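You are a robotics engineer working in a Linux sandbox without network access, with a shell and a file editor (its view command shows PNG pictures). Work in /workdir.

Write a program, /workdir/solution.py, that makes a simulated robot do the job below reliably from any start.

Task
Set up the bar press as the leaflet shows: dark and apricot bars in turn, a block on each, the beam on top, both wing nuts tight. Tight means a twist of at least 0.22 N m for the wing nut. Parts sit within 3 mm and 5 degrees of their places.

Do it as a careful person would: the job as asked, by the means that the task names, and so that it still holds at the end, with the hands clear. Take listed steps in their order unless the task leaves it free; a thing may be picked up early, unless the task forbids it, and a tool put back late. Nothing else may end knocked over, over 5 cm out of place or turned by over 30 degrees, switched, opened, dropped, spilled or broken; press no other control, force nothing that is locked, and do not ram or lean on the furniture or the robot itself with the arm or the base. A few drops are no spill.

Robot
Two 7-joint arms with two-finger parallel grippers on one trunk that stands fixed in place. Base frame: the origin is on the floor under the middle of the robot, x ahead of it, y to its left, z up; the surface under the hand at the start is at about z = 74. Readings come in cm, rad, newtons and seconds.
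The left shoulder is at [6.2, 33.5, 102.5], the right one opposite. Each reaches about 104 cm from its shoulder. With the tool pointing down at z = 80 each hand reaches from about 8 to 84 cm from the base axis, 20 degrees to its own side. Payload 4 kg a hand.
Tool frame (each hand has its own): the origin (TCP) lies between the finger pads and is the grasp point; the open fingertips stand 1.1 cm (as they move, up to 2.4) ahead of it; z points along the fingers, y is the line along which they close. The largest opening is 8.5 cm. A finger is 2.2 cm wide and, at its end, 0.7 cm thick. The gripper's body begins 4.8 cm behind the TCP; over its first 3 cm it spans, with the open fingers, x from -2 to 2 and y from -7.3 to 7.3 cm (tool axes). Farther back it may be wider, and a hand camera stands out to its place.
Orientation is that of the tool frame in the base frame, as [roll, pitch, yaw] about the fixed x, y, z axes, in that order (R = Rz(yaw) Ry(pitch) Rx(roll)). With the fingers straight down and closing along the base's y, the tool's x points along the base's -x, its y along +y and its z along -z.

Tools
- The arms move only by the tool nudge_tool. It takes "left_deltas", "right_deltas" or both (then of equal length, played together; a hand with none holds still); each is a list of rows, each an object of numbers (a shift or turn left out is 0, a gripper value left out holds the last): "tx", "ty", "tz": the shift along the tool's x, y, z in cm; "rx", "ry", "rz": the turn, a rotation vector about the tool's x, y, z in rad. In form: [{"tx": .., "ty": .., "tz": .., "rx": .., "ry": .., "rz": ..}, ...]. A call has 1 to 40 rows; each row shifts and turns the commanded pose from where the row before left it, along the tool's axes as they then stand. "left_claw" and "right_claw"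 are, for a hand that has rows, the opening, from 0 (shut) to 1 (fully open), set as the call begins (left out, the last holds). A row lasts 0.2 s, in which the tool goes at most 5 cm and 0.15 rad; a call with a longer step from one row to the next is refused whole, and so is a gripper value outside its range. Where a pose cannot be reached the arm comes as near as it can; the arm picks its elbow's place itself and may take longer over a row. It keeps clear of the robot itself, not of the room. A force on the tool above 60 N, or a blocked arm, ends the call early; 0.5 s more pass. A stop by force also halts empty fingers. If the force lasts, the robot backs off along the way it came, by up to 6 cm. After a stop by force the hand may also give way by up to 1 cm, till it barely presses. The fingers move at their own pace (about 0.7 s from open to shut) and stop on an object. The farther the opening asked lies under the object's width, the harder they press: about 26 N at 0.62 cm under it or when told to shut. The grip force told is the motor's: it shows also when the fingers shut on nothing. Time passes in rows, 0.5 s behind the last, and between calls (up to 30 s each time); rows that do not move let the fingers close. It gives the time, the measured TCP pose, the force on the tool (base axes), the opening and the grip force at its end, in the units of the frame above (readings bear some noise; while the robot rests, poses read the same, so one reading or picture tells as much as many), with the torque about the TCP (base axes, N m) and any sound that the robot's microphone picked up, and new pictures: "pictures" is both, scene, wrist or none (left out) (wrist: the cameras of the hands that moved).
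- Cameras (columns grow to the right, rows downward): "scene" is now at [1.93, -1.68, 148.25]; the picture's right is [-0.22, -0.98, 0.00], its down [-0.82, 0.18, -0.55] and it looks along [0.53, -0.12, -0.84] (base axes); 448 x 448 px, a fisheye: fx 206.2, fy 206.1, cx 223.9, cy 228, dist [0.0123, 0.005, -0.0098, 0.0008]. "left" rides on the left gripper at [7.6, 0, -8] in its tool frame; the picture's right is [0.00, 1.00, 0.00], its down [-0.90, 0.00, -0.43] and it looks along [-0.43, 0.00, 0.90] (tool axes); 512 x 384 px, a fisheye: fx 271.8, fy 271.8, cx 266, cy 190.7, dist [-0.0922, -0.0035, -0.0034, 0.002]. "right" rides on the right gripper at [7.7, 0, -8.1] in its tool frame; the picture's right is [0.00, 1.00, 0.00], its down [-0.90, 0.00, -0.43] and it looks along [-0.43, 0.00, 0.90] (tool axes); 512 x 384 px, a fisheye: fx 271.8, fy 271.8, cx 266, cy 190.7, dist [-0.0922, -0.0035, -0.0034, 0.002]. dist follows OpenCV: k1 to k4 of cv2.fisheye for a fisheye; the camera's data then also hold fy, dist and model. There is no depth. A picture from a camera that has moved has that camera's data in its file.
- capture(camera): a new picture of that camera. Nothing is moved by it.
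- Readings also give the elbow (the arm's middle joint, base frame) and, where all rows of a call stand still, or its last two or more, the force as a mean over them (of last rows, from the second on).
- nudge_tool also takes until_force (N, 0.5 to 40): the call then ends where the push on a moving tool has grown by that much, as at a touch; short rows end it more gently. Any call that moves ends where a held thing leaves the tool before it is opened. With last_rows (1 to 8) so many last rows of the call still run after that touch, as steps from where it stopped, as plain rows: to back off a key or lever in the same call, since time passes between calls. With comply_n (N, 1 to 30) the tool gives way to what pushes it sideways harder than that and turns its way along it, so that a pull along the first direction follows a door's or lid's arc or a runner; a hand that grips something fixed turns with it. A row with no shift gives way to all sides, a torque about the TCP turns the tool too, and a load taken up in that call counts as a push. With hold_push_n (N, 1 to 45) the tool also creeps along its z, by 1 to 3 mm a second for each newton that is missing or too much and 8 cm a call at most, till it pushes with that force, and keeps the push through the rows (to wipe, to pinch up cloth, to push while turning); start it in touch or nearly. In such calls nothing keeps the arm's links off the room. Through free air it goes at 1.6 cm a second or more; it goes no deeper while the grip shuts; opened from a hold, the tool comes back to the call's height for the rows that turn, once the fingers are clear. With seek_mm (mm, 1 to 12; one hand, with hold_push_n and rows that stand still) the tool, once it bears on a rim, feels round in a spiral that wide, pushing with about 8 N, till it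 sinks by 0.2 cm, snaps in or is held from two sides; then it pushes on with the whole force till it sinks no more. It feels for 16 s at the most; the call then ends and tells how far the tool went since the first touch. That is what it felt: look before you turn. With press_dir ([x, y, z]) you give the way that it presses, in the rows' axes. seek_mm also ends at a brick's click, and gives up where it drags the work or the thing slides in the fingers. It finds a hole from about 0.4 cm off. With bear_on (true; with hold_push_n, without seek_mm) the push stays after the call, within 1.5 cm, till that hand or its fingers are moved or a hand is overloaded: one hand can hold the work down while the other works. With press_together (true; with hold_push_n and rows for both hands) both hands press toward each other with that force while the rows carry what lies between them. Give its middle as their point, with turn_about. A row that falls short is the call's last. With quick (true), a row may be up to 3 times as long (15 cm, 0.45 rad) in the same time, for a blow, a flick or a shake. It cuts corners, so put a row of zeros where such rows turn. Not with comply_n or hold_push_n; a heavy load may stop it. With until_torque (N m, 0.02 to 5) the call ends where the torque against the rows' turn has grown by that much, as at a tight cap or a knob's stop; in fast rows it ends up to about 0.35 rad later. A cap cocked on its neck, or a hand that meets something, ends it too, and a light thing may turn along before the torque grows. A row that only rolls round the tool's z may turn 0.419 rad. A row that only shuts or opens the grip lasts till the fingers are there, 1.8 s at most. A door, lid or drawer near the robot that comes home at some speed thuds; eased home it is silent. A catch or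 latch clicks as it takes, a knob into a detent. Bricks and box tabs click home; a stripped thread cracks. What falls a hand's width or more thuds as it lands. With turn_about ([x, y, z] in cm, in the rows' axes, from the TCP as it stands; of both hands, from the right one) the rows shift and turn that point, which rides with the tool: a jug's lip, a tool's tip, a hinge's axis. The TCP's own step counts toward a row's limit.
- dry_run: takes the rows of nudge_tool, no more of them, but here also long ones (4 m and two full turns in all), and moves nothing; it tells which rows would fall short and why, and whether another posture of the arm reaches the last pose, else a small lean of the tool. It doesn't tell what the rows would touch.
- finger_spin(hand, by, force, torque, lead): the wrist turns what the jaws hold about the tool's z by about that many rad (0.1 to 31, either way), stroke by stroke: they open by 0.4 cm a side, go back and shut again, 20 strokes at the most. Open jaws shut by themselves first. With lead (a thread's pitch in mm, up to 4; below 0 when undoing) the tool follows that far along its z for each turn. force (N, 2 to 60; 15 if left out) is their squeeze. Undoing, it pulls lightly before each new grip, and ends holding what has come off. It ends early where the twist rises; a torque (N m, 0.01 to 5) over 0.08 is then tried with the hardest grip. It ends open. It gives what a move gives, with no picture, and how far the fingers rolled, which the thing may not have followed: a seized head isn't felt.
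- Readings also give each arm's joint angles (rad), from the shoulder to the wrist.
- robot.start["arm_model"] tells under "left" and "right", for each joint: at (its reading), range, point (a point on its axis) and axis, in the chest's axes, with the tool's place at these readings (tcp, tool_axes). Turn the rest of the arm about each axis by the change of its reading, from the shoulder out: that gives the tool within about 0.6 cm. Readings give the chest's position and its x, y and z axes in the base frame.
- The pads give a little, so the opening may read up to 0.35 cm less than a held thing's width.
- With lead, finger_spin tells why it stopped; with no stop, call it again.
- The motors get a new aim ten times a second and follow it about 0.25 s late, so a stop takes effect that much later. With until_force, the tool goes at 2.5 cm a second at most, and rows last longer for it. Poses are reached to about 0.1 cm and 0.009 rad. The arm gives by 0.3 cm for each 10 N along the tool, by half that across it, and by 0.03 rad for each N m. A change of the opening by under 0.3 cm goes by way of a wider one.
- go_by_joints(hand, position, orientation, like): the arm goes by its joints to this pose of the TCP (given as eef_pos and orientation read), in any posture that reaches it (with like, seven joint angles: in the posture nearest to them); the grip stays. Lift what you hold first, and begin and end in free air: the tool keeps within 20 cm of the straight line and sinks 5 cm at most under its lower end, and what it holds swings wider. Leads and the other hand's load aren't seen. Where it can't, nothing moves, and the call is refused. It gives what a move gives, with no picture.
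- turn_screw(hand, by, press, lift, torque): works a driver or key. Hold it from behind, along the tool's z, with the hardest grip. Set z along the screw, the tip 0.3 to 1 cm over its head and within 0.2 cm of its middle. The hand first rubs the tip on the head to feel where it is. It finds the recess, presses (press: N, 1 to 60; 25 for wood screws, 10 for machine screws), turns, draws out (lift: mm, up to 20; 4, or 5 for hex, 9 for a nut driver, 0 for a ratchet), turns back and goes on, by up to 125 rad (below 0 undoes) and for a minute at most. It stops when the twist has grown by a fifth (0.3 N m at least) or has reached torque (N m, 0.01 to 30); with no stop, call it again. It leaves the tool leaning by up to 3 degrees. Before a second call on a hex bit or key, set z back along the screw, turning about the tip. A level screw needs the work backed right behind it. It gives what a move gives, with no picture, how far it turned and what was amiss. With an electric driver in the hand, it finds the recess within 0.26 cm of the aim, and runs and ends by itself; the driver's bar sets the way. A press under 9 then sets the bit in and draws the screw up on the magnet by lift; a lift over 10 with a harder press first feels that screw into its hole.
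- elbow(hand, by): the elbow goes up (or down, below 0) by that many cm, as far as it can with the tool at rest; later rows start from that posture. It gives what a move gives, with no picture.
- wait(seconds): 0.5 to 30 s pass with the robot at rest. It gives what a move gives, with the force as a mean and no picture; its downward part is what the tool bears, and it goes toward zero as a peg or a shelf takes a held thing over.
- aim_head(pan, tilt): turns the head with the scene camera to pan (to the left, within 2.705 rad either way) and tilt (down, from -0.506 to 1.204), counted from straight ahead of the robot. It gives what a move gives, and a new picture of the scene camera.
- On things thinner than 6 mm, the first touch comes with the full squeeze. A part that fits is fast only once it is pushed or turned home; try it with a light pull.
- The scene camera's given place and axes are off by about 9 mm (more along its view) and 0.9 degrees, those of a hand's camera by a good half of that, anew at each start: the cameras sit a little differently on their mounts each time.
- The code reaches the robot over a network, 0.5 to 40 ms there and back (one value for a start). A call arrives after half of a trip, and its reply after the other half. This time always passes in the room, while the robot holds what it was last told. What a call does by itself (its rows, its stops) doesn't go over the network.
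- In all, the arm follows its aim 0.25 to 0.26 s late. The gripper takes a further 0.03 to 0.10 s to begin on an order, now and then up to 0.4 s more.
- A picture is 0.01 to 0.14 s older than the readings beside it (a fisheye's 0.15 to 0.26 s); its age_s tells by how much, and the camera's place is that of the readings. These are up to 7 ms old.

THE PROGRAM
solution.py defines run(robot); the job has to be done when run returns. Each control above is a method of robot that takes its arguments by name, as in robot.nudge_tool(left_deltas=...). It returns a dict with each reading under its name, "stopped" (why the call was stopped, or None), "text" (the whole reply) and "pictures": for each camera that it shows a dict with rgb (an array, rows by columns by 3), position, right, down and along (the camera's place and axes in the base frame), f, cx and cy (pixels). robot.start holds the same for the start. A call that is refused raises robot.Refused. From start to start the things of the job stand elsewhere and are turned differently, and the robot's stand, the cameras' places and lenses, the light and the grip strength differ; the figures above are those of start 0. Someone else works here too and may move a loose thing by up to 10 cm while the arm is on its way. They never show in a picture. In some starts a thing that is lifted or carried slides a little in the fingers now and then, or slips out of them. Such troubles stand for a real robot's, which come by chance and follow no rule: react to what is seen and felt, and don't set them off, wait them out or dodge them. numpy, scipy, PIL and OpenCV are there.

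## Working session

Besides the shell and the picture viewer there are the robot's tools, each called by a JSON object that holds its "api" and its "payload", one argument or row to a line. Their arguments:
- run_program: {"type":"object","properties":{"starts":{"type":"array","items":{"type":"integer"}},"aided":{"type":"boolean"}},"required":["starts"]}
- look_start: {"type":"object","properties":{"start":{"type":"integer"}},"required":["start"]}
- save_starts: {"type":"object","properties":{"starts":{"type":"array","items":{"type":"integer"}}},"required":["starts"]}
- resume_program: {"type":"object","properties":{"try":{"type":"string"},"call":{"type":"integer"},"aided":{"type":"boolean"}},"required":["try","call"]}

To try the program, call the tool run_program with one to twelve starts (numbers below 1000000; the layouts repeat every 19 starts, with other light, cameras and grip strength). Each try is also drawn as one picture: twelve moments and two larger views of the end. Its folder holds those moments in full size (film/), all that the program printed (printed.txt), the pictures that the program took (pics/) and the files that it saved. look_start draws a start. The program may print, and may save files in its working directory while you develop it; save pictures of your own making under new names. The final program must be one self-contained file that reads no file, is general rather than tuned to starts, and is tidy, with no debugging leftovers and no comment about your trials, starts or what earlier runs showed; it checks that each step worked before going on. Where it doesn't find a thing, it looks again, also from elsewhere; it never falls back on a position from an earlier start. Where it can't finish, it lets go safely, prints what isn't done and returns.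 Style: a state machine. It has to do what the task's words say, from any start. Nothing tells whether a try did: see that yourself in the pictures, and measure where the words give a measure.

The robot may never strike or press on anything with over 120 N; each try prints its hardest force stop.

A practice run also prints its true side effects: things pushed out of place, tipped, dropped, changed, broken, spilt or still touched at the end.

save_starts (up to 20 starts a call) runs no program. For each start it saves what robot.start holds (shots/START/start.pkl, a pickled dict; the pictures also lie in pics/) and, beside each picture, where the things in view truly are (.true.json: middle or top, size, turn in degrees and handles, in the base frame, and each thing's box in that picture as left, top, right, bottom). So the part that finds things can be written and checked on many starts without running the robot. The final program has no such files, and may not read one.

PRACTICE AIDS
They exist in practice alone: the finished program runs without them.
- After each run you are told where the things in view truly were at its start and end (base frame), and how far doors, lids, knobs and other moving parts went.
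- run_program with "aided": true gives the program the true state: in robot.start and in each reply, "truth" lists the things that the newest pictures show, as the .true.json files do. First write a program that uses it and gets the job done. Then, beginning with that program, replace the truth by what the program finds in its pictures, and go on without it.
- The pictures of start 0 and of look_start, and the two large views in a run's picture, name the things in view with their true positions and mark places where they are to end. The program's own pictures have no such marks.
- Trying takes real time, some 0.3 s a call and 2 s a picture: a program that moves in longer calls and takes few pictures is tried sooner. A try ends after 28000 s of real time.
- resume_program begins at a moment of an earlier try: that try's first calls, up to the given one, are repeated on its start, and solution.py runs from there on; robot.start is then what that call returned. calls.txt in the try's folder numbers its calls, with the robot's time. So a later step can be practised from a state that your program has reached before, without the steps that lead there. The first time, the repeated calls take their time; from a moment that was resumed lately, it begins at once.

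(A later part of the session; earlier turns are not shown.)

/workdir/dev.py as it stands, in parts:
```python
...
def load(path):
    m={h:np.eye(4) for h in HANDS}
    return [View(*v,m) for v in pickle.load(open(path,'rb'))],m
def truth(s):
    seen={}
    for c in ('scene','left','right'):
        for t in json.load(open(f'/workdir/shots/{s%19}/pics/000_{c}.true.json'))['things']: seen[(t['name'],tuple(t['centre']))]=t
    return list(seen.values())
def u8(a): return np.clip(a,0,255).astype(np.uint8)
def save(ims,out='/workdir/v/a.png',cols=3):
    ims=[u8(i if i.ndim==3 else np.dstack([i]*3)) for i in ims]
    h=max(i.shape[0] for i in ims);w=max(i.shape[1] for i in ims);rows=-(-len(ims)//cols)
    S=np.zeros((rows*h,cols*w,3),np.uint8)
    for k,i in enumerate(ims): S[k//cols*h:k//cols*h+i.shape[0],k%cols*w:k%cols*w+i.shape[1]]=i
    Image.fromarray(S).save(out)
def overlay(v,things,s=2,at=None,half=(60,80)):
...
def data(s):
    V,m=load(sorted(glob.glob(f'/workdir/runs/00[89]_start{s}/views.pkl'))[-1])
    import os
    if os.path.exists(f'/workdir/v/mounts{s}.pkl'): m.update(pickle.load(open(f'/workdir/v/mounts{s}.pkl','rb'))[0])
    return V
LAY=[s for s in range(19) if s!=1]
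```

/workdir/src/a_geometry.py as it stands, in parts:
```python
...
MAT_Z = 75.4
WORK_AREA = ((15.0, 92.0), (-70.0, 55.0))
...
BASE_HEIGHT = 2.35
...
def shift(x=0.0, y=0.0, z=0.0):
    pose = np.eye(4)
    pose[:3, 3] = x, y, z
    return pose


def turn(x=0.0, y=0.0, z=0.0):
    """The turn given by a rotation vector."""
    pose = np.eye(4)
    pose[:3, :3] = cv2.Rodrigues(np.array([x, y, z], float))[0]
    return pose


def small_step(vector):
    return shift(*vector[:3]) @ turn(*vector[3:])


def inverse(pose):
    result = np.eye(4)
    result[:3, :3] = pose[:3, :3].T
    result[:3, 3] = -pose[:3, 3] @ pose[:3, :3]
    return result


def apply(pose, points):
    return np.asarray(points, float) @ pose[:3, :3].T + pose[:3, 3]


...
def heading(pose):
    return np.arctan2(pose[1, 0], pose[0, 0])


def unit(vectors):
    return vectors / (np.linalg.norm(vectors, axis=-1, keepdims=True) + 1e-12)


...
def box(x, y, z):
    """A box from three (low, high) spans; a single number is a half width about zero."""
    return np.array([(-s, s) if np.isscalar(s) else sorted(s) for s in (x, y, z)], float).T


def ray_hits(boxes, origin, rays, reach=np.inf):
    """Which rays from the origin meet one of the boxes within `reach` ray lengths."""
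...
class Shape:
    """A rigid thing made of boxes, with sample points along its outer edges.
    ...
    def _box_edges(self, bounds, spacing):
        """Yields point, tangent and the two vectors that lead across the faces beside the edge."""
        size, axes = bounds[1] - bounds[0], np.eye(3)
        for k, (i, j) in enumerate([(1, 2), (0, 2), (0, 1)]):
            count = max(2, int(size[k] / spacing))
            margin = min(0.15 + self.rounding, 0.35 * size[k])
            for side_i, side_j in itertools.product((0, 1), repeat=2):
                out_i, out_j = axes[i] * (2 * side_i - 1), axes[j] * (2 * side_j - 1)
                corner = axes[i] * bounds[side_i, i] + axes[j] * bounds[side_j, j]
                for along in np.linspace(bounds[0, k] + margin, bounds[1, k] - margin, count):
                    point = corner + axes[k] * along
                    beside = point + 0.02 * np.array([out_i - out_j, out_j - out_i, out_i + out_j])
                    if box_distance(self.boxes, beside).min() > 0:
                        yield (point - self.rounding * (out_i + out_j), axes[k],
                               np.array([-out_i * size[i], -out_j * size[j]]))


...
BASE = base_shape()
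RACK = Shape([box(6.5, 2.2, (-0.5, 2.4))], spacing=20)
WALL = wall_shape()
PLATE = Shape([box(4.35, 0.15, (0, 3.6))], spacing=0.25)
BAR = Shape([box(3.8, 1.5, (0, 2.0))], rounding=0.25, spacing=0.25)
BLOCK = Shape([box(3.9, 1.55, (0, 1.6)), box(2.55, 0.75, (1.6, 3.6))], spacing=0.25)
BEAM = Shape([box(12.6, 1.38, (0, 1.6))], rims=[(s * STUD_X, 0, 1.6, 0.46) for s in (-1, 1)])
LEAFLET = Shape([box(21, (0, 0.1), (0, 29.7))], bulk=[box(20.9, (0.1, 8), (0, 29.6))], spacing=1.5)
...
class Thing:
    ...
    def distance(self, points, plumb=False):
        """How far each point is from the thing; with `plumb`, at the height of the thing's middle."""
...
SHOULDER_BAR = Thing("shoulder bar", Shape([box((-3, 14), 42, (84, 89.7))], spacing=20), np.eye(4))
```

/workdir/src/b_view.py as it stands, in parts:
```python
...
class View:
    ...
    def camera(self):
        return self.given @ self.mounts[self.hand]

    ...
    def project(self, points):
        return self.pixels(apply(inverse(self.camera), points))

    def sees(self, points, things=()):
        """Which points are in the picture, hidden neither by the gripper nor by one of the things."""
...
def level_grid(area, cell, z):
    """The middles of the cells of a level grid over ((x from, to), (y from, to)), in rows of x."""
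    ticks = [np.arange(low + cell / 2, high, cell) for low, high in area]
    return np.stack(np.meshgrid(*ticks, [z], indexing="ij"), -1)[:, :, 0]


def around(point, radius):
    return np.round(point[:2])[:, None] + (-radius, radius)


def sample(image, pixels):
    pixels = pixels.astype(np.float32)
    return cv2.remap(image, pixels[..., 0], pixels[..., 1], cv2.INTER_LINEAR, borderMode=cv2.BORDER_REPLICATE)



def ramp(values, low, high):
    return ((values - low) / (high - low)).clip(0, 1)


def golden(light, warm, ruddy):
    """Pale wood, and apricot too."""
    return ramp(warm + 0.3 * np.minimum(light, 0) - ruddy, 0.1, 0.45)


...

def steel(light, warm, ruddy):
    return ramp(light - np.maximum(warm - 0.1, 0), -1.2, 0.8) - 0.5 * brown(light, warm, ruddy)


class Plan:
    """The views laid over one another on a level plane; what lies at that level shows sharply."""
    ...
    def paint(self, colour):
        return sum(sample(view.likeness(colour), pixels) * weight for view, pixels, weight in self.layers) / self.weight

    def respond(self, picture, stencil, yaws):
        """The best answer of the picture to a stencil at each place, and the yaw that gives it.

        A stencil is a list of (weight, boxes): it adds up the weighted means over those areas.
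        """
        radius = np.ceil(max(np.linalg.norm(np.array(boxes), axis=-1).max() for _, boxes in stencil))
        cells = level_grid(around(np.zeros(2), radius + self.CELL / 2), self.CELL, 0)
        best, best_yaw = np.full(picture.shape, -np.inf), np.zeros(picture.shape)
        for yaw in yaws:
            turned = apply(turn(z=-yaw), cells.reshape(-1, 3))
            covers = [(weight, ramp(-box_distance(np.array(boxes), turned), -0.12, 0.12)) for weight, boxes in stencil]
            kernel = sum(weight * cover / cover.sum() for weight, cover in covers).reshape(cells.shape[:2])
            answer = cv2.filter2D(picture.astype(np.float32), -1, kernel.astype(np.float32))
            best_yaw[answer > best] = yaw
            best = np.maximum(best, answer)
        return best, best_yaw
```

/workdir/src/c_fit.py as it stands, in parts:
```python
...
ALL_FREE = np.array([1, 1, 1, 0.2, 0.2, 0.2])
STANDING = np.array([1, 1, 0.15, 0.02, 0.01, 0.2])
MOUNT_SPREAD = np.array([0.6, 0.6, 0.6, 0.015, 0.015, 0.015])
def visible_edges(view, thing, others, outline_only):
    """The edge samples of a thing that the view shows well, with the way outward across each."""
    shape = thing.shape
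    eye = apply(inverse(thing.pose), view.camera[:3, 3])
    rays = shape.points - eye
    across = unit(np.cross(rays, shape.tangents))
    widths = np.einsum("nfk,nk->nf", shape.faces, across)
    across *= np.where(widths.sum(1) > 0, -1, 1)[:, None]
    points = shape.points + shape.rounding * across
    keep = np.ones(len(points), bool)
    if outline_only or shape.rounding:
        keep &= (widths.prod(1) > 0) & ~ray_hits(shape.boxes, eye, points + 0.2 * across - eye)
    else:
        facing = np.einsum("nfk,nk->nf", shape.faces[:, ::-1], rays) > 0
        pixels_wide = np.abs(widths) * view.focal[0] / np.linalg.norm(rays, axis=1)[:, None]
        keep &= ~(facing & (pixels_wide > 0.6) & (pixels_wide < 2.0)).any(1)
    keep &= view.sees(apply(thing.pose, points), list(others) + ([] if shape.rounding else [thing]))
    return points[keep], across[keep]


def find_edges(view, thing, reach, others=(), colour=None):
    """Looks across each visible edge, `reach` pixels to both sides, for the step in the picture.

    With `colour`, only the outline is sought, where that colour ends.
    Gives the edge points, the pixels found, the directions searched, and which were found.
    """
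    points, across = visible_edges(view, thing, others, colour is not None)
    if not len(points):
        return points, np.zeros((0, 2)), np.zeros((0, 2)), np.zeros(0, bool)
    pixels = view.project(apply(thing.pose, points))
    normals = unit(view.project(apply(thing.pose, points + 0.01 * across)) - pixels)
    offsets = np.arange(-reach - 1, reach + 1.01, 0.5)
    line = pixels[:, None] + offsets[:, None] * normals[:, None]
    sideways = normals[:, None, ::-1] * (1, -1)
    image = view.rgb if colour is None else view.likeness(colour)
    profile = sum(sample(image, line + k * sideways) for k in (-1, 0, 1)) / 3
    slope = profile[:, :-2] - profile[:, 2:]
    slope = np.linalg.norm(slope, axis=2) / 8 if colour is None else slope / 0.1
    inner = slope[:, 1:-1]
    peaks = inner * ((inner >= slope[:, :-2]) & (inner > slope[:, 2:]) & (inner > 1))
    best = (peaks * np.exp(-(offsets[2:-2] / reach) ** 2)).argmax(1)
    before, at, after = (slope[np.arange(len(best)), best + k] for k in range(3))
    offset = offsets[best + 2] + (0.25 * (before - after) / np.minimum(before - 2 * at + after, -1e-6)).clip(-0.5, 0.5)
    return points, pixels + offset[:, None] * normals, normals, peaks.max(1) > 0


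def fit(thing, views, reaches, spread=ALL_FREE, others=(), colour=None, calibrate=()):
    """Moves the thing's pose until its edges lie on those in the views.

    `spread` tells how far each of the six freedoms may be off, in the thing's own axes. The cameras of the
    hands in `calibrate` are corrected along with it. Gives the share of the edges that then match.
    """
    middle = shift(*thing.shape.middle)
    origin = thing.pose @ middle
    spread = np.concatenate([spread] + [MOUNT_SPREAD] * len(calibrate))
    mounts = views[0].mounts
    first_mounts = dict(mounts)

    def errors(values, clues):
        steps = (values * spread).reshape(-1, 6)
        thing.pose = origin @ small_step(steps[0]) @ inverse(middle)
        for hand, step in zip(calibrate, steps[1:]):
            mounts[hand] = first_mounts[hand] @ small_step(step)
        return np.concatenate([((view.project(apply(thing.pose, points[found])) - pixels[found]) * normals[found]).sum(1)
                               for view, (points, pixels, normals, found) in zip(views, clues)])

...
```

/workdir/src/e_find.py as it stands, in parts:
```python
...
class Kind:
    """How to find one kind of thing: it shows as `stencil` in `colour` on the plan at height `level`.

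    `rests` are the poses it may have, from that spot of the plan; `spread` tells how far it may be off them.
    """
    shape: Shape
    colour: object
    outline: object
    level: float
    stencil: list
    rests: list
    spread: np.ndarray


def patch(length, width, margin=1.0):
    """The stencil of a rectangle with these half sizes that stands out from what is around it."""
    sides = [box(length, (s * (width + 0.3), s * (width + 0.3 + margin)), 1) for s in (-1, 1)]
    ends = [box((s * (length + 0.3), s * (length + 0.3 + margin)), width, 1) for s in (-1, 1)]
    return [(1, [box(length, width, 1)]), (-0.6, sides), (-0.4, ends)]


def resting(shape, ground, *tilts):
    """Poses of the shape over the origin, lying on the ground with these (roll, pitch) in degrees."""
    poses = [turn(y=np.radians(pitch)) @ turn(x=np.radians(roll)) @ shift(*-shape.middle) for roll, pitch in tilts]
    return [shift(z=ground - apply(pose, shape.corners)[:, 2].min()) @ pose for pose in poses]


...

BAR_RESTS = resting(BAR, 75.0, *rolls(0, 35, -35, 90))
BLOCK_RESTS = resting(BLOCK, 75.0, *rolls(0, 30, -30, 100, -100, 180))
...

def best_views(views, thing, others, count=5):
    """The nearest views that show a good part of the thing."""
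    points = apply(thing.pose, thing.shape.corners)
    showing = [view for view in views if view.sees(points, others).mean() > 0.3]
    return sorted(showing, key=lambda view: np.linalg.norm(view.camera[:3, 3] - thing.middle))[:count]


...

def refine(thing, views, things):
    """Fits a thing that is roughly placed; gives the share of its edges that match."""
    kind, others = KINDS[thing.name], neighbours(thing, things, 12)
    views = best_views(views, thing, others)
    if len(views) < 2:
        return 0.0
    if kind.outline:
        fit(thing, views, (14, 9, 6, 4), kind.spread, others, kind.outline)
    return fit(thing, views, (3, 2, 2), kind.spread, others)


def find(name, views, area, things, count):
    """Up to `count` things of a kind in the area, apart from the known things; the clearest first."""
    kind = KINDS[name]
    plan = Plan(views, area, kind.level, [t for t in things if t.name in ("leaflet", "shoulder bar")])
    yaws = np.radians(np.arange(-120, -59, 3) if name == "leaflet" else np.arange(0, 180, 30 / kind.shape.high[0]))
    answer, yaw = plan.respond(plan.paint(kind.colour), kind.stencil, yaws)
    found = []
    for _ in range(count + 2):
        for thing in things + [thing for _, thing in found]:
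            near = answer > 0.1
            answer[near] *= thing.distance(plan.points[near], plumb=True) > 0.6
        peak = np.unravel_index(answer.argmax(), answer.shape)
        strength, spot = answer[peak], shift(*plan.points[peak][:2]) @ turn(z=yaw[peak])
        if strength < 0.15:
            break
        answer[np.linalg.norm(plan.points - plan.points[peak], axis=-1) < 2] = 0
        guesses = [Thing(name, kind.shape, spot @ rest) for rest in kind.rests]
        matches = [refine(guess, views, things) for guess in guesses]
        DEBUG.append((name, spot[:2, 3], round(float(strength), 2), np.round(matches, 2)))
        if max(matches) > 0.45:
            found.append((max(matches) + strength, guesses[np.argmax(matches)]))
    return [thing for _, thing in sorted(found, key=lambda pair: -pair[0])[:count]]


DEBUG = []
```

View /workdir/v/a.png

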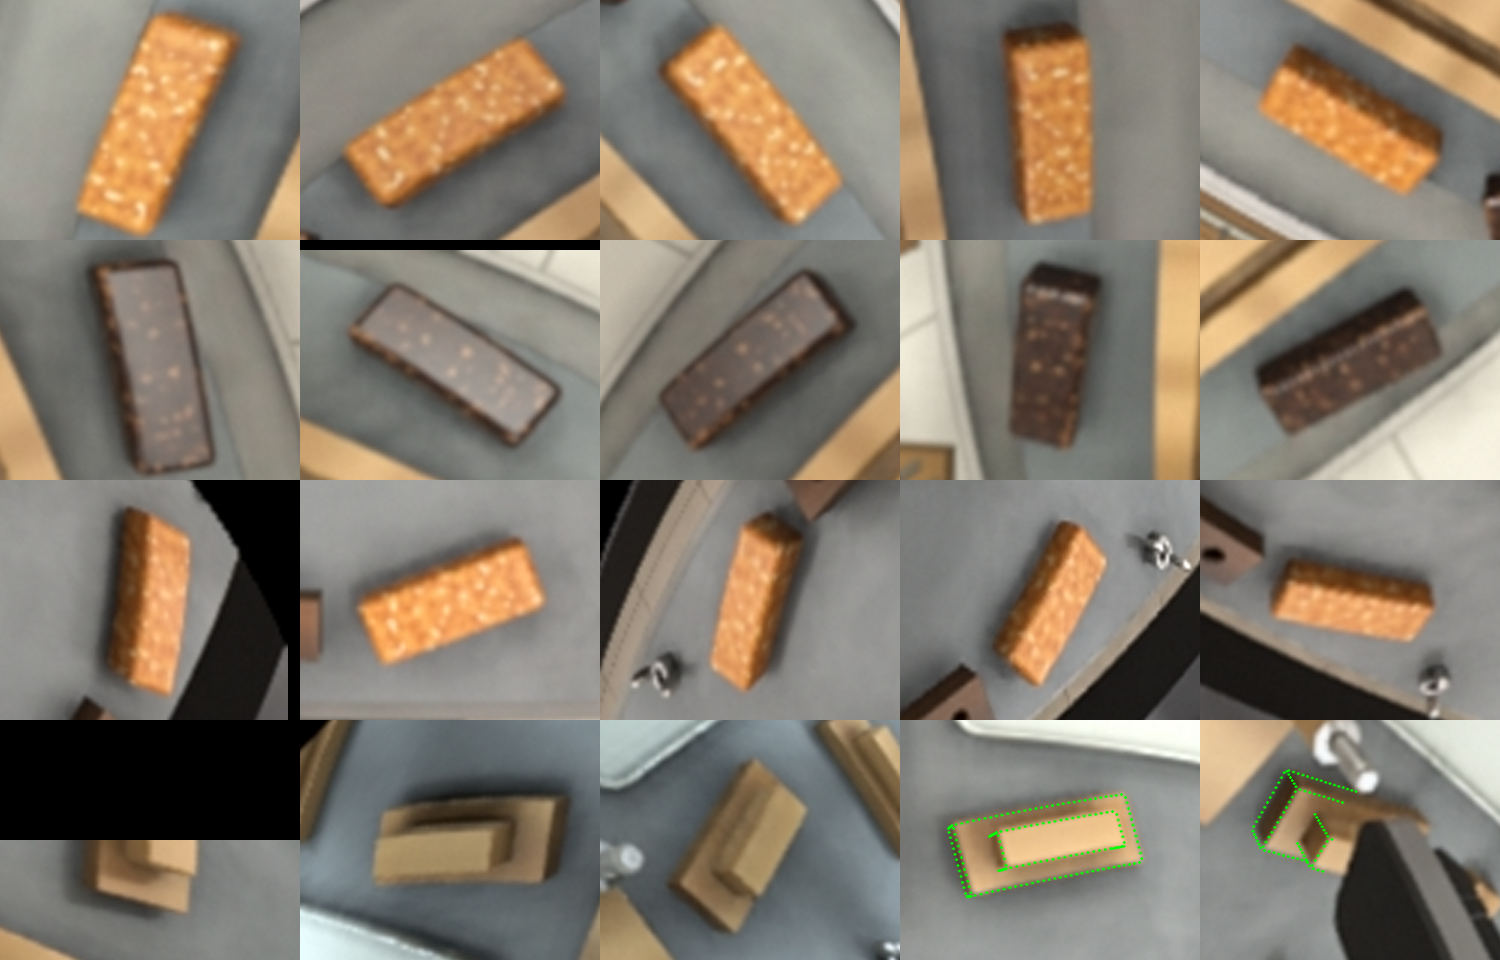

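```bash
cd /workdir && python - <<'E'
s=open('src/a_geometry.py').read()
s=s.replace('''                        yield (point - self.rounding * (out_i + out_j), axes[k],
                               np.array([-out_i * size[i], -out_j * size[j]]))''','''                        yield point, axes[k], np.array([-out_i * size[i], -out_j * size[j]])''')
open('src/a_geometry.py','w').write(s)
s=open('src/c_fit.py').read()
a=s.index("    points = shape.points + shape.rounding"); b=s.index("    return points[keep], across[keep]")
s=s[:a]+'''    outline = widths.prod(1) >= 0
    inward = unit(shape.faces).sum(1)
    points = shape.points + shape.rounding * (inward + np.where(outline[:, None], across, -unit(inward)))
    if outline_only:
        keep = outline & ~ray_hits(shape.boxes, eye, rays + 0.2 * across)
    else:
        facing = np.einsum("nfk,nk->nf", shape.faces[:, ::-1], rays) > 0
        pixels_wide = np.abs(widths) * view.focal[0] / np.linalg.norm(rays, axis=1)[:, None]
        keep = ~(facing & (pixels_wide > 0.6) & (pixels_wide < 2.0)).any(1)
    keep &= view.sees(apply(thing.pose, shape.points), [thing, *others])
'''+s[b:]
s=s.replace("for k in (-1, 0, 1)) / 3","for k in range(-2, 3)) / 5")
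s=s.replace('''    middle = shift(*thing.shape.middle)
    origin = thing.pose @ middle
''','''    origin = shift(*thing.middle) @ turn(z=heading(thing.pose)) if axes is None else axes
    within = inverse(origin) @ thing.pose
''').replace("thing.pose = origin @ small_step(steps[0]) @ inverse(middle)","thing.pose = origin @ small_step(steps[0]) @ within")
s=s.replace("colour=None, calibrate=()):","colour=None, calibrate=(), axes=None):")
s=s.replace("STANDING = np.array([1, 1, 0.15, 0.02, 0.01, 0.2])","LEVEL = np.array([1, 1, 1, 0, 0, 0.2])\nFIXED_HEIGHT = np.array([1, 1, 0, 0, 0, 0.2])")
open('src/c_fit.py','w').write(s)

s=open('src/e_find.py').read()
a=s.index("BAR_RESTS ="); b=s.index("def best_views")
s=s[:a]+'''BAR_RESTS = resting(BAR, LEVEL, 0, 90) + resting(BAR, ALL_FREE, 0, 35, -35)
BLOCK_RESTS = resting(BLOCK, LEVEL, 0, 90, -90, 111.8, -111.8, 180) + resting(BLOCK, ALL_FREE, 0, 30, -30)
KINDS = {
    "leaflet": Kind(LEAFLET, white, white, 74.6, [(1, [box(21, (0.2, 2.5), 1)]), (-1, [box(21, (-2.5, -0.2), 1)])],
                    [(shift(z=74.6) @ turn(x=-np.pi / 6), FIXED_HEIGHT * 3)]),
    "base": Kind(BASE, golden, golden, 77.7, patch(12.8, 6.6), [(shift(z=MAT_Z + BASE_HEIGHT), ALL_FREE)]),
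    "wall": Kind(WALL, white, None, 80.3, patch(8.8, 0.5),
                 [(shift(z=75.9) @ turn(z=yaw), FIXED_HEIGHT) for yaw in (0, np.pi)]),
    "plate": Kind(PLATE, steel, None, 79.4, patch(4.35, 0.15, 0.6), [(shift(z=75.8), FIXED_HEIGHT)]),
    "beam": Kind(BEAM, brown, brown, 76.6, patch(12.6, 1.4), resting(BEAM, LEVEL, 0) + resting(BEAM, ALL_FREE, 0)),
    "apricot bar": Kind(BAR, apricot, golden, 76.6, patch(3.8, 1.3), BAR_RESTS),
    "block": Kind(BLOCK, golden, golden, 76.8, patch(3.9, 1.5), BLOCK_RESTS),
    "dark bar": Kind(BAR, brown, brown, 76.6, patch(3.8, 1.3), BAR_RESTS),
}


'''+s[b:]
a=s.index("def resting"); b=s.index("BAR_RESTS =")
s=s[:a]+'''def resting(shape, spread, *rolls):
    """Poses of the shape lying over the origin, rolled by these degrees, each with the spread."""
    poses = [turn(x=np.radians(roll)) @ shift(*-shape.middle) for roll in rolls]
    return [(shift(z=75.0 - apply(pose, shape.corners)[:, 2].min()) @ pose, spread) for pose in poses]


'''+s[b:]
s=s.replace("    spread: np.ndarray\n","")
s=s.replace("def refine(thing, views, things):","def refine(thing, views, things, spread):").replace("kind.spread","spread")
s=s.replace("    return fit(thing, views, (3, 2, 2), spread, others)","    return fit(thing, views, (3, 2, 2), spread, others) - 0.05 * (spread[3] > 0)")
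s=s.replace("""        guesses = [Thing(name, kind.shape, spot @ rest) for rest in kind.rests]
        matches = [refine(guess, views, things) for guess in guesses]
""","""        guesses = [Thing(name, kind.shape, spot @ rest) for rest, _ in kind.rests]
        matches = [refine(guess, views, things, spread) for guess, (_, spread) in zip(guesses, kind.rests)]
""")
s=s.replace(".mean() > 0.3]",".mean() > 0.3 + 0.4 * (thing.shape.high[0] < 5)]")
open('src/e_find.py','w').write(s)
E
export OMP_NUM_THREADS=1 OPENBLAS_NUM_THREADS=1; (python t3.py 0 2 3 4 5 6 7 8 9 > v/o1 2>&1 & python t3.py 10 11 12 13 14 15 16 17 18 > v/o2 2>&1; wait); cat v/o1 v/o2
```

```text
0 30 slots [-92, -92] leaf [[80.0, 4.0]] []
2 33 slots [-90, 90] leaf [[80.0, 20.0]] []
  MISSING leaflet
3 31 slots [-90, -90] leaf [] []
  MISSING plate
4 34 slots [90, -90] leaf [[80.0, -12.0]] [('plate', [41.0, 18.5, 77.6], 0, [3.39, -0.05, 0.0], 0)]
  MISSING leaflet
5 35 slots [-91, -91] leaf [] [('dark bar', [58.6, -11.8, 75.0], 0, [0.1, -0.1, -0.11], 10)]
  MISSING leaflet
6 38 slots [-91, -91] leaf [] []
7 30 slots [91, -89] leaf [[81.0, 10.0]] []
8 34 slots [-90, -90] leaf [[63.0, -4.0]] []
9 35 slots [-90, 90] leaf [[78.0, 4.0]] []
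  MISSING leaflet
10 34 slots [-89, -89] leaf [] [('plate', [30.6, 27.7, 77.6], 0, [3.38, 0.07, 0.0], 0)]
11 30 slots [-90, 90] leaf [[83.0, 10.0]] []
  MISSING leaflet
  MISSING plate
12 32 slots [-90, -90] leaf [] [('plate', [31.0, 23.5, 77.6], 0, [3.22, 0.03, 0.0], 0), ('dark bar', [49.7, -42.9, 75.0], 0, [-0.16, 0.2, 0.66], 25)]
13 37 slots [-90, 90] leaf [[78.0, 12.0]] []
  MISSING plate
14 37 slots [-90, -90] leaf [[68.0, -6.0]] [('plate', [36.0, 13.5, 77.6], 0, [3.41, 0.04, 0.0], 0), ('dark bar', [63.0, -4.9, 76.4], 0, [0.14, -0.1, -0.13], 17), ('block', [42.5, -57.0, 75.4], 111, [0.05, -0.18, -0.38], 112)]
  MISSING leaflet
15 34 slots [-90, -90] leaf [] [('dark bar', [56.9, -1.7, 76.4], 0, [0.14, -0.02, -0.26], 8), ('block', [42.9, -23.6, 77.2], 0, [0.06, 0.01, -2.0], 180)]
  MISSING leaflet
  MISSING plate
16 32 slots [-90, -90] leaf [] [('plate', [31.0, 28.5, 77.6], 0, [3.28, -0.02, 0.0], 0)]
17 34 slots [-90, -90] leaf [[68.0, 3.0]] []
  MISSING plate
18 34 slots [90, -90] leaf [[78.0, 1.0]] [('plate', [41.0, 18.5, 77.6], 0, [3.39, -0.04, 0.0], 0)]
```

```bash
cd /workdir && cat > t2.py <<'E'
exec(open('/workdir/dev.py').read())
for s,names in ((3,['leaflet']),(16,['leaflet','plate']),(4,['plate','wall']),(15,['block','dark bar']),(12,['dark bar'])):
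    for d in pickle.load(open(f'v/dbg{s}.pkl','rb')):
        if d[0] in names: print(s,*d)
ims=[]
for s in (16,4,18):
    V=data(s); 
    c=[t for t in truth(s) if t['name']=='cross plate'][2]['centre']
    P=Plan(V,around(np.array(c),14),79.4); ims.append(cv2.resize(P.paint(steel)[::-1,::-1]*200+50,None,fx=3,fy=3))
    th=Thing('plate',PLATE,shift(*c[:2],75.8)@turn(z=np.pi/2))
    for v in best_views(V,th,[],3): ims.append(overlay(v,[],2,c,(84,84)))
save(ims,cols=4)
E
python t2.py
```

```text
3 leaflet [86.62 54.88] 0.39 [0.]
3 leaflet [86.62 43.62] 0.39 [0.]
3 leaflet [86.62 45.62] 0.39 [0.]
16 leaflet [ 48.12 -30.38] 0.36 [0.15]
16 leaflet [ 48.12 -25.12] 0.36 [0.2]
16 leaflet [ 48.12 -27.12] 0.36 [0.23]
16 plate [41.12 28.38] 0.6 [0.66]
16 plate [37.62 28.38] 0.58 [0.71]
16 plate [34.38 28.38] 0.56 [0.67]
16 plate [44.62 28.38] 0.46 [0.66]
16 plate [91.88 11.88] 0.44 [0.]
16 plate [86.88  6.12] 0.41 [0.29]
16 plate [86.38  3.62] 0.41 [0.]
4 wall [66.12 20.88] 0.75 [0.79 0.77]
4 wall [61.38 20.88] 0.71 [0.65 0.81]
4 wall [ 67.88 -25.88] 0.34 [0.26 0.21]
4 wall [ 67.88 -27.88] 0.32 [0.32 0.22]
4 plate [44.38 18.62] 0.58 [0.62]
4 plate [47.88 18.38] 0.55 [0.67]
4 plate [51.12 18.38] 0.53 [0.61]
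4 plate [54.62 18.38] 0.45 [0.66]
4 plate [22.88 -1.38] 0.42 [0.16]
4 plate [ 82.12 -12.12] 0.41 [0.]
4 plate [ 22.88 -17.12] 0.39 [0.39]
15 block [ 28.12 -41.12] 0.85 [0.7  0.33 0.43 0.37 0.4  0.31 0.66 0.66 0.66]
15 block [ 40.88 -34.62] 0.84 [0.85 0.43 0.38 0.46 0.32 0.51 0.82 0.52 0.84]
15 block [ 42.88 -23.62] 0.77 [0.86 0.32 0.38 0.28 0.33 0.87 0.59 0.6  0.58]
15 block [ 26.12 -13.38] 0.72 [0.88 0.32 0.4  0.37 0.4  0.46 0.84 0.51 0.45]
15 block [87.12  5.62] 0.49 [0.39 0.53 0.38 0.4  0.34 0.42 0.48 0.49 0.  ]
15 block [44.12  7.38] 0.43 [0. 0. 0. 0. 0. 0. 0. 0. 0.]
15 dark bar [ 42.88 -44.12] 0.87 [0.74 0.49 0.79 0.67 0.76]
15 dark bar [90.88 42.62] 0.6 [0. 0. 0. 0. 0.]
15 dark bar [56.88 -1.62] 0.52 [0.57 0.51 0.61 0.48 0.66]
15 dark bar [91.88 44.38] 0.42 [0. 0. 0. 0. 0.]
12 dark bar [ 49.62 -42.88] 0.79 [0.65 0.46 0.66 0.66 0.46]
12 dark bar [ 59.12 -10.62] 0.74 [0.72 0.53 0.73 0.55 0.73]
12 dark bar [31.38 23.88] 0.39 [0.   0.   0.   0.   0.56]
12 dark bar [ 18.88 -27.62] 0.32 [0. 0. 0. 0. 0.]
```

View /workdir/v/a.png

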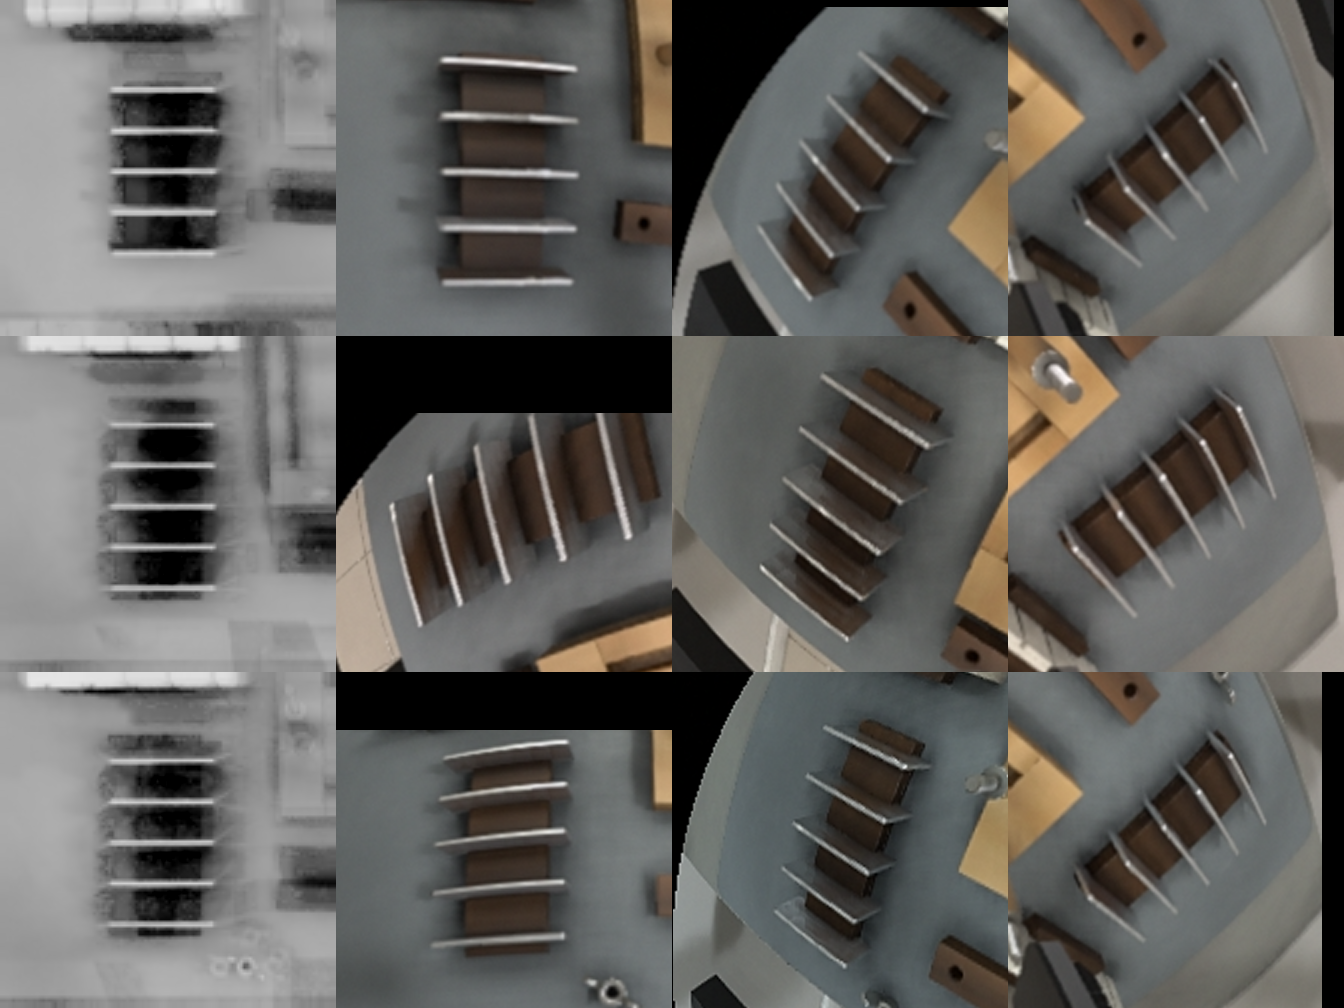

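```bash
cd /workdir && python - <<'E'
s=open('src/e_find.py').read()
a=s.index("def find(name"); b=s.index("DEBUG = []")
s=s[:a]+'''def find(name, views, area, things, count):
    """Up to `count` things of a kind in the area, apart from the known things; the clearest first."""
    kind = KINDS[name]
    plan = Plan(views, area, kind.level, [t for t in things if t.name in ("leaflet", "shoulder bar")])
    yaws = np.radians(np.arange(-120, -59, 3) if name == "leaflet" else np.arange(0, 180, 30 / kind.shape.high[0]))
    answer, yaw = plan.respond(plan.paint(kind.colour), kind.stencil, yaws)
    found, taken = [], things
    for _ in range(count + 8):
        for thing in taken:
            near = answer > 0.1
            answer[near] *= thing.distance(plan.points[near], plumb=True) > 0.6
        peak = np.unravel_index(answer.argmax(), answer.shape)
        strength, spot = answer[peak], shift(*plan.points[peak][:2]) @ turn(z=yaw[peak])
        if strength < 0.15 or sum(score > strength + 0.8 for score, _ in found) >= count:
            break
        answer[np.linalg.norm(plan.points - plan.points[peak], axis=-1) < 3] = 0
        taken = [Thing(name, kind.shape, spot @ rest) for rest, _ in kind.rests]
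        matches = [refine(guess, views, things, spread) for guess, (_, spread) in zip(taken, kind.rests)]
        DEBUG.append((name, spot[:2, 3], round(float(strength), 2), np.round(matches, 2)))
        taken = [taken[np.argmax(matches)]] if max(matches) > 0.45 else []
        found += [(max(matches) + strength, thing) for thing in taken]
    return [thing for _, thing in sorted(found, key=lambda pair: -pair[0])[:count]]


'''+s[b:]
s=s.replace('''Kind(LEAFLET, white, white, 74.6, [(1, [box(21, (0.2, 2.5), 1)]), (-1, [box(21, (-2.5, -0.2), 1)])],''',
'''Kind(LEAFLET, printed, white, 74.6, [(1, [box(21, (0.2, 4), 1)]), (-1.5, [box(21, (-2.5, -0.2), 1)])],''')
open('src/e_find.py','w').write(s)
s=open('src/b_view.py').read()
s=s.replace('''def steel(''','''def printed(light, warm, ruddy):
    return np.maximum(ramp(light, 0.1, 0.35), golden(light, warm, ruddy))


def steel(''')
s=s.replace("        return best, best_yaw","        return best * cv2.erode(np.float32(self.weight > 1e-6), np.ones((13, 13))), best_yaw")
open('src/b_view.py','w').write(s)
E
export OMP_NUM_THREADS=1 OPENBLAS_NUM_THREADS=1; (python t3.py 0 2 3 4 5 6 7 8 9 > v/o1 2>&1 & python t3.py 10 11 12 13 14 15 16 17 18 > v/o2 2>&1; wait); cat v/o1 v/o2
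cat >> dev.py <<'E'
def things_of(s):
    sh={k:v.shape for k,v in KINDS.items()}; sh['rack']=RACK; sh['shoulder bar']=SHOULDER_BAR.shape
    return [Thing(n,sh[n],p) for n,p in pickle.load(open(f'/workdir/v/things{s}.pkl','rb'))]
E
cat > t2.py <<'E'
exec(open('/workdir/dev.py').read())
ims=[]
def busy(light,warm,ruddy): return np.sqrt(np.maximum(cv2.cornerMinEigenVal(light.clip(-1.2,1).astype(np.float32),9,3),0))
N={}
for s in LAY:
    V=data(s); T=things_of(s)
    P=Plan(V,WORK_AREA,76.3,T); best=cv2.GaussianBlur(P.paint(busy).astype(np.float32),(0,0),2)*cv2.erode(np.float32(P.weight>1e-6),np.ones((3,3)))
    for t in T: best*=t.distance(P.points.reshape(-1,3),True).reshape(best.shape)>1.2
    c=[]
    for k in range(3):
        i=np.unravel_index(best.argmax(),best.shape); p=P.points[i]; c.append((*p[:2],best[i])); best[np.linalg.norm(P.points-p,axis=-1)<3.5]=0
        v=min(V,key=lambda v:np.linalg.norm(v.camera[:3,3]-p)+100*(not v.sees(p[None])[0]))
        ims.append(overlay(v,[],3,p,(22,27)))
    print(s,np.array(c).round(2).tolist())
save(ims,cols=9)
E
python t2.py
```

```text
0 39 slots [-92, -92] leaf [[80.0, 4.0]] []
2 36 slots [-90, 90] leaf [[80.0, 20.0]] []
3 31 slots [-90, -90] leaf [[73.0, 16.0]] []
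4 30 slots [90, -90] leaf [[80.0, -12.0]] []
5 30 slots [-91, -91] leaf [[65.0, 5.0]] [('dark bar', [58.6, -11.8, 75.0], 0, [0.1, -0.1, -0.11], 10)]
6 24 slots [-91, -91] leaf [[67.0, 3.0]] []
7 26 slots [91, -89] leaf [[81.0, 10.0]] []
8 24 slots [-90, -90] leaf [[63.0, -4.0]] []
9 35 slots [-90, 90] leaf [[78.0, 4.0]] []
10 42 slots [-89, -89] leaf [[68.0, 1.0]] [('plate', [30.6, 27.7, 77.6], 0, [3.38, 0.07, 0.0], 0)]
11 36 slots [-90, 90] leaf [[83.0, 10.0]] []
12 30 slots [-90, -90] leaf [[71.0, -1.0]] [('dark bar', [49.7, -42.9, 75.0], 0, [-0.16, 0.2, 0.66], 25)]
13 32 slots [-90, 90] leaf [[78.0, 12.0]] []
  MISSING plate
14 24 slots [-90, -90] leaf [[68.0, -6.0]] [('plate', [36.0, 13.5, 77.6], 0, [3.41, 0.04, 0.0], 0), ('dark bar', [63.0, -4.9, 76.4], 0, [0.14, -0.1, -0.13], 17), ('block', [42.5, -57.0, 75.4], 111, [0.05, -0.18, -0.38], 112)]
15 26 slots [-90, -90] leaf [[68.0, 3.0]] [('dark bar', [56.9, -1.7, 76.4], 0, [0.14, -0.02, -0.26], 8), ('block', [42.9, -23.6, 77.2], 0, [0.06, 0.01, -2.0], 180)]
16 28 slots [-90, -90] leaf [[68.0, 8.0]] []
17 24 slots [-90, -90] leaf [[68.0, 3.0]] []
18 31 slots [90, -90] leaf [[78.0, 1.0]] []
0 [[51.62, -15.88, 0.34], [38.38, -0.88, 0.33], [21.12, 0.62, 0.18]]
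2 [[53.12, -24.62, 0.36], [43.38, -15.62, 0.34], [21.12, 1.12, 0.16]]
3 [[30.38, -13.62, 0.37], [31.12, -0.12, 0.36], [20.62, -45.88, 0.16]]
4 [[51.12, -42.88, 0.39], [37.62, -27.38, 0.37], [21.38, 0.88, 0.19]]
5 [[24.62, -14.38, 0.37], [37.62, -32.12, 0.37], [18.88, -45.88, 0.2]]
6 [[30.38, -26.88, 0.33], [25.12, -15.12, 0.32], [20.38, -45.88, 0.17]]
7 [[42.12, -2.38, 0.31], [58.38, -31.38, 0.24], [21.38, 0.88, 0.19]]
8 [[53.88, -2.62, 0.32], [36.12, -39.38, 0.28], [18.88, -45.88, 0.21]]
9 [[54.62, -25.88, 0.36], [36.38, 0.38, 0.34], [21.12, 0.88, 0.19]]
10 [[28.62, -20.38, 0.31], [20.38, -45.88, 0.19], [38.12, -38.62, 0.18]]
11 [[42.12, 0.38, 0.34], [43.88, 6.38, 0.29], [21.12, 0.62, 0.21]]
12 [[27.12, -12.38, 0.35], [20.12, -45.62, 0.21], [58.12, -43.88, 0.2]]
13 [[38.88, -26.38, 0.38], [36.12, 2.88, 0.32], [21.12, 0.62, 0.2]]
14 [[30.38, -42.62, 0.26], [32.88, -36.12, 0.23], [21.12, 0.62, 0.16]]
15 [[28.88, -4.88, 0.31], [33.88, -28.38, 0.26], [20.88, -45.62, 0.17]]
16 [[24.62, -1.38, 0.37], [38.62, -31.38, 0.31], [21.38, 0.62, 0.17]]
17 [[39.12, -24.62, 0.34], [26.88, -26.62, 0.31], [20.62, -45.62, 0.16]]
18 [[53.12, -28.12, 0.41], [37.38, 11.62, 0.32], [21.12, 1.12, 0.18]]
```

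View /workdir/v/a.png

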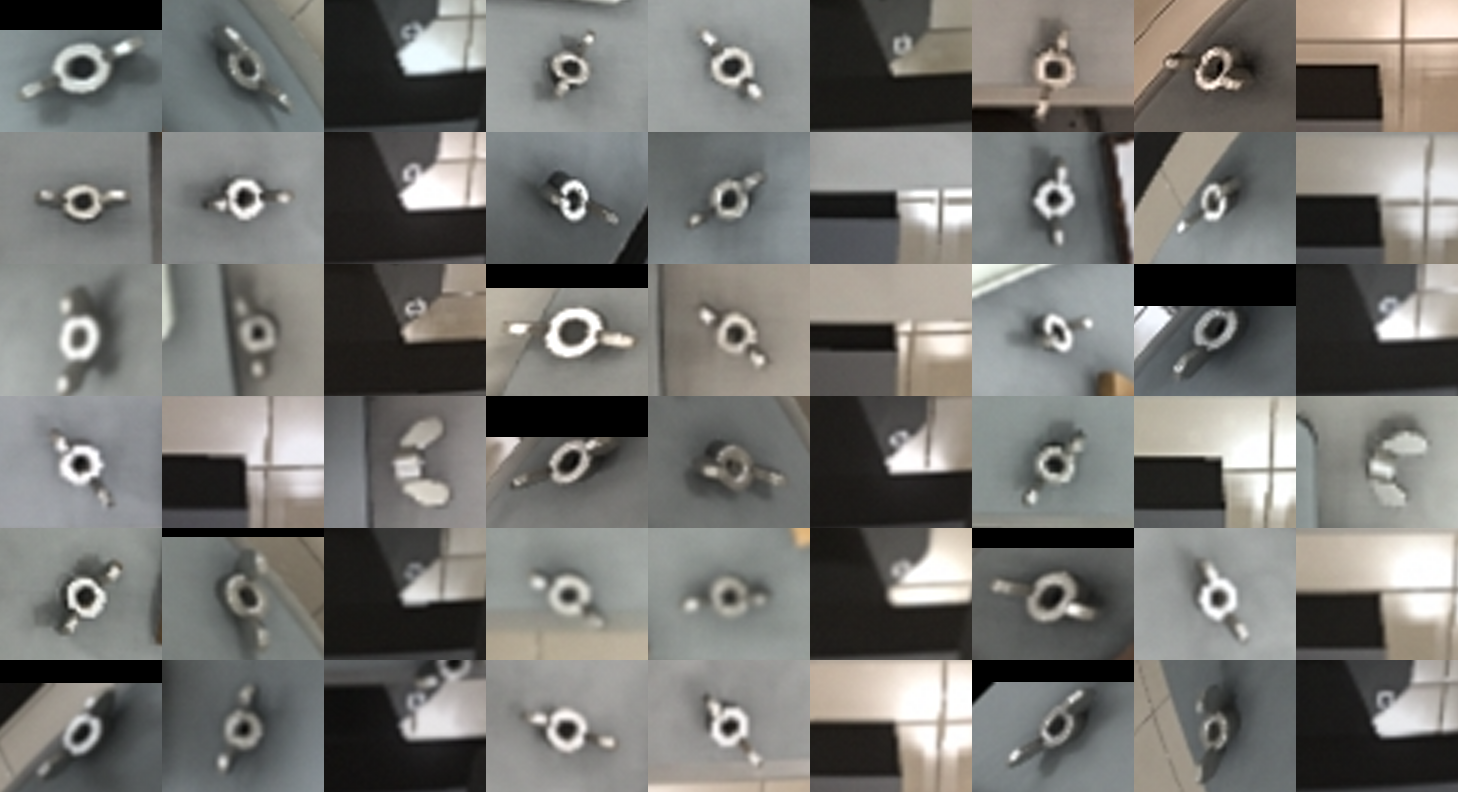

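```bash
cd /workdir
cat > t2.py <<'E'
exec(open('/workdir/dev.py').read())
def rect(v,c,half,z,res=20):
    G=level_grid(np.array([[c[0]-half[0],c[0]+half[0]],[c[1]-half[1],c[1]+half[1]]]),1/res,z)[::-1,::-1]
    im=u8(sample(v.rgb,v.project(G))).copy()
    for k in range(0,im.shape[1],res): im[:4+4*((k//res)%5==0),k]=(255,0,0)
    for k in range(0,im.shape[0],res): im[k,:4+4*((k//res)%5==0)]=(255,0,0)
    return im
V=data(16); ims=[]
th=Thing('t',Shape([box(7,13,(0,1))]),shift(53.3,-24.3,75.4))
for v in best_views(V,th,[],4): print(v.camera[:3,3]); ims.append(rect(v,(53,-24),(10,16),76.0))
save(ims,cols=2)
for s in (16,3,8):
    V=data(s); P=Plan(V,WORK_AREA,75.4); im=P.paint(lambda light,warm,ruddy:light); w=P.paint(lambda light,warm,ruddy:warm)
    print(s,truth(s)[0]['centre'])
    i=np.abs(P.points[:,0,0]-truth(s)[0]['centre'][0]+9).argmin(); d=np.abs(np.gradient(im[i-3:i+3].mean(0))); print([(P.points[0,j,1],round(d[j],2)) for j in range(1,len(d)-1) if d[j]>.035 and d[j]>=d[j-1:j+2].max()][:5],[(P.points[0,j,1],round(d[j],2)) for j in range(1,len(d)-1) if d[j]>.035 and d[j]>=d[j-1:j+2].max()][-4:])
    j=np.abs(P.points[0,:,1]-truth(s)[0]['centre'][1]-38).argmin(); d=np.abs(np.gradient(im[:,j-3:j+3].mean(1))); print([(P.points[i,0,0],round(d[i],2)) for i in range(1,len(d)-1) if d[i]>.03 and d[i]>=d[i-1:i+2].max()])
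E
python t2.py | sed 's/np.float64//g;s/np.float32//g'
```

```text
[ 35.77  -1.7  101.46]
[ 66.99 -16.15 111.9 ]
[ 39.16 -15.97 111.76]
[ 67.04 -43.98 111.74]
16 [46.8, 6.0, 80.7]
[((-68.875), (0.05)), ((-68.375), (0.04)), ((-58.125), (0.04)), ((-57.375), (0.08)), ((-41.625), (0.08))] [((31.875), (0.04)), ((32.875), (0.07)), ((47.875), (0.2)), ((48.625), (0.13))]
[((16.875), (0.22)), ((17.625), (0.08)), ((19.375), (0.03)), ((20.125), (0.56)), ((23.625), (0.09)), ((24.375), (0.04)), ((60.125), (0.28)), ((60.625), (0.19)), ((85.875), (0.08)), ((87.125), (0.04)), ((90.625), (0.05))]
3 [51.8, 6.0, 80.7]
[((-68.875), (0.06)), ((-68.375), (0.04)), ((-58.125), (0.08)), ((-57.625), (0.07)), ((-57.125), (0.07))] [((31.625), (0.05)), ((32.875), (0.12)), ((47.875), (0.23)), ((48.375), (0.19))]
[((16.875), (0.18)), ((17.625), (0.08)), ((20.125), (0.5)), ((20.875), (0.06)), ((28.375), (0.05)), ((29.375), (0.1)), ((57.125), (0.04)), ((59.375), (0.03)), ((60.875), (0.03)), ((65.125), (0.15)), ((65.875), (0.09)), ((84.375), (0.08)), ((86.375), (0.1)), ((87.125), (0.05)), ((88.875), (0.03))]
8 [41.8, 6.0, 80.7]
[((-57.125), (0.12)), ((-36.375), (0.07)), ((-35.875), (0.12)), ((-12.125), (0.04)), ((-11.125), (0.05))] [((32.125), (0.05)), ((32.875), (0.09)), ((47.875), (0.18)), ((48.375), (0.15))]
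[((17.125), (0.34)), ((17.875), (0.14)), ((18.625), (0.5)), ((19.625), (0.06)), ((55.375), (0.2)), ((55.875), (0.1)), ((84.375), (0.11)), ((85.375), (0.1)), ((86.375), (0.03))]
```

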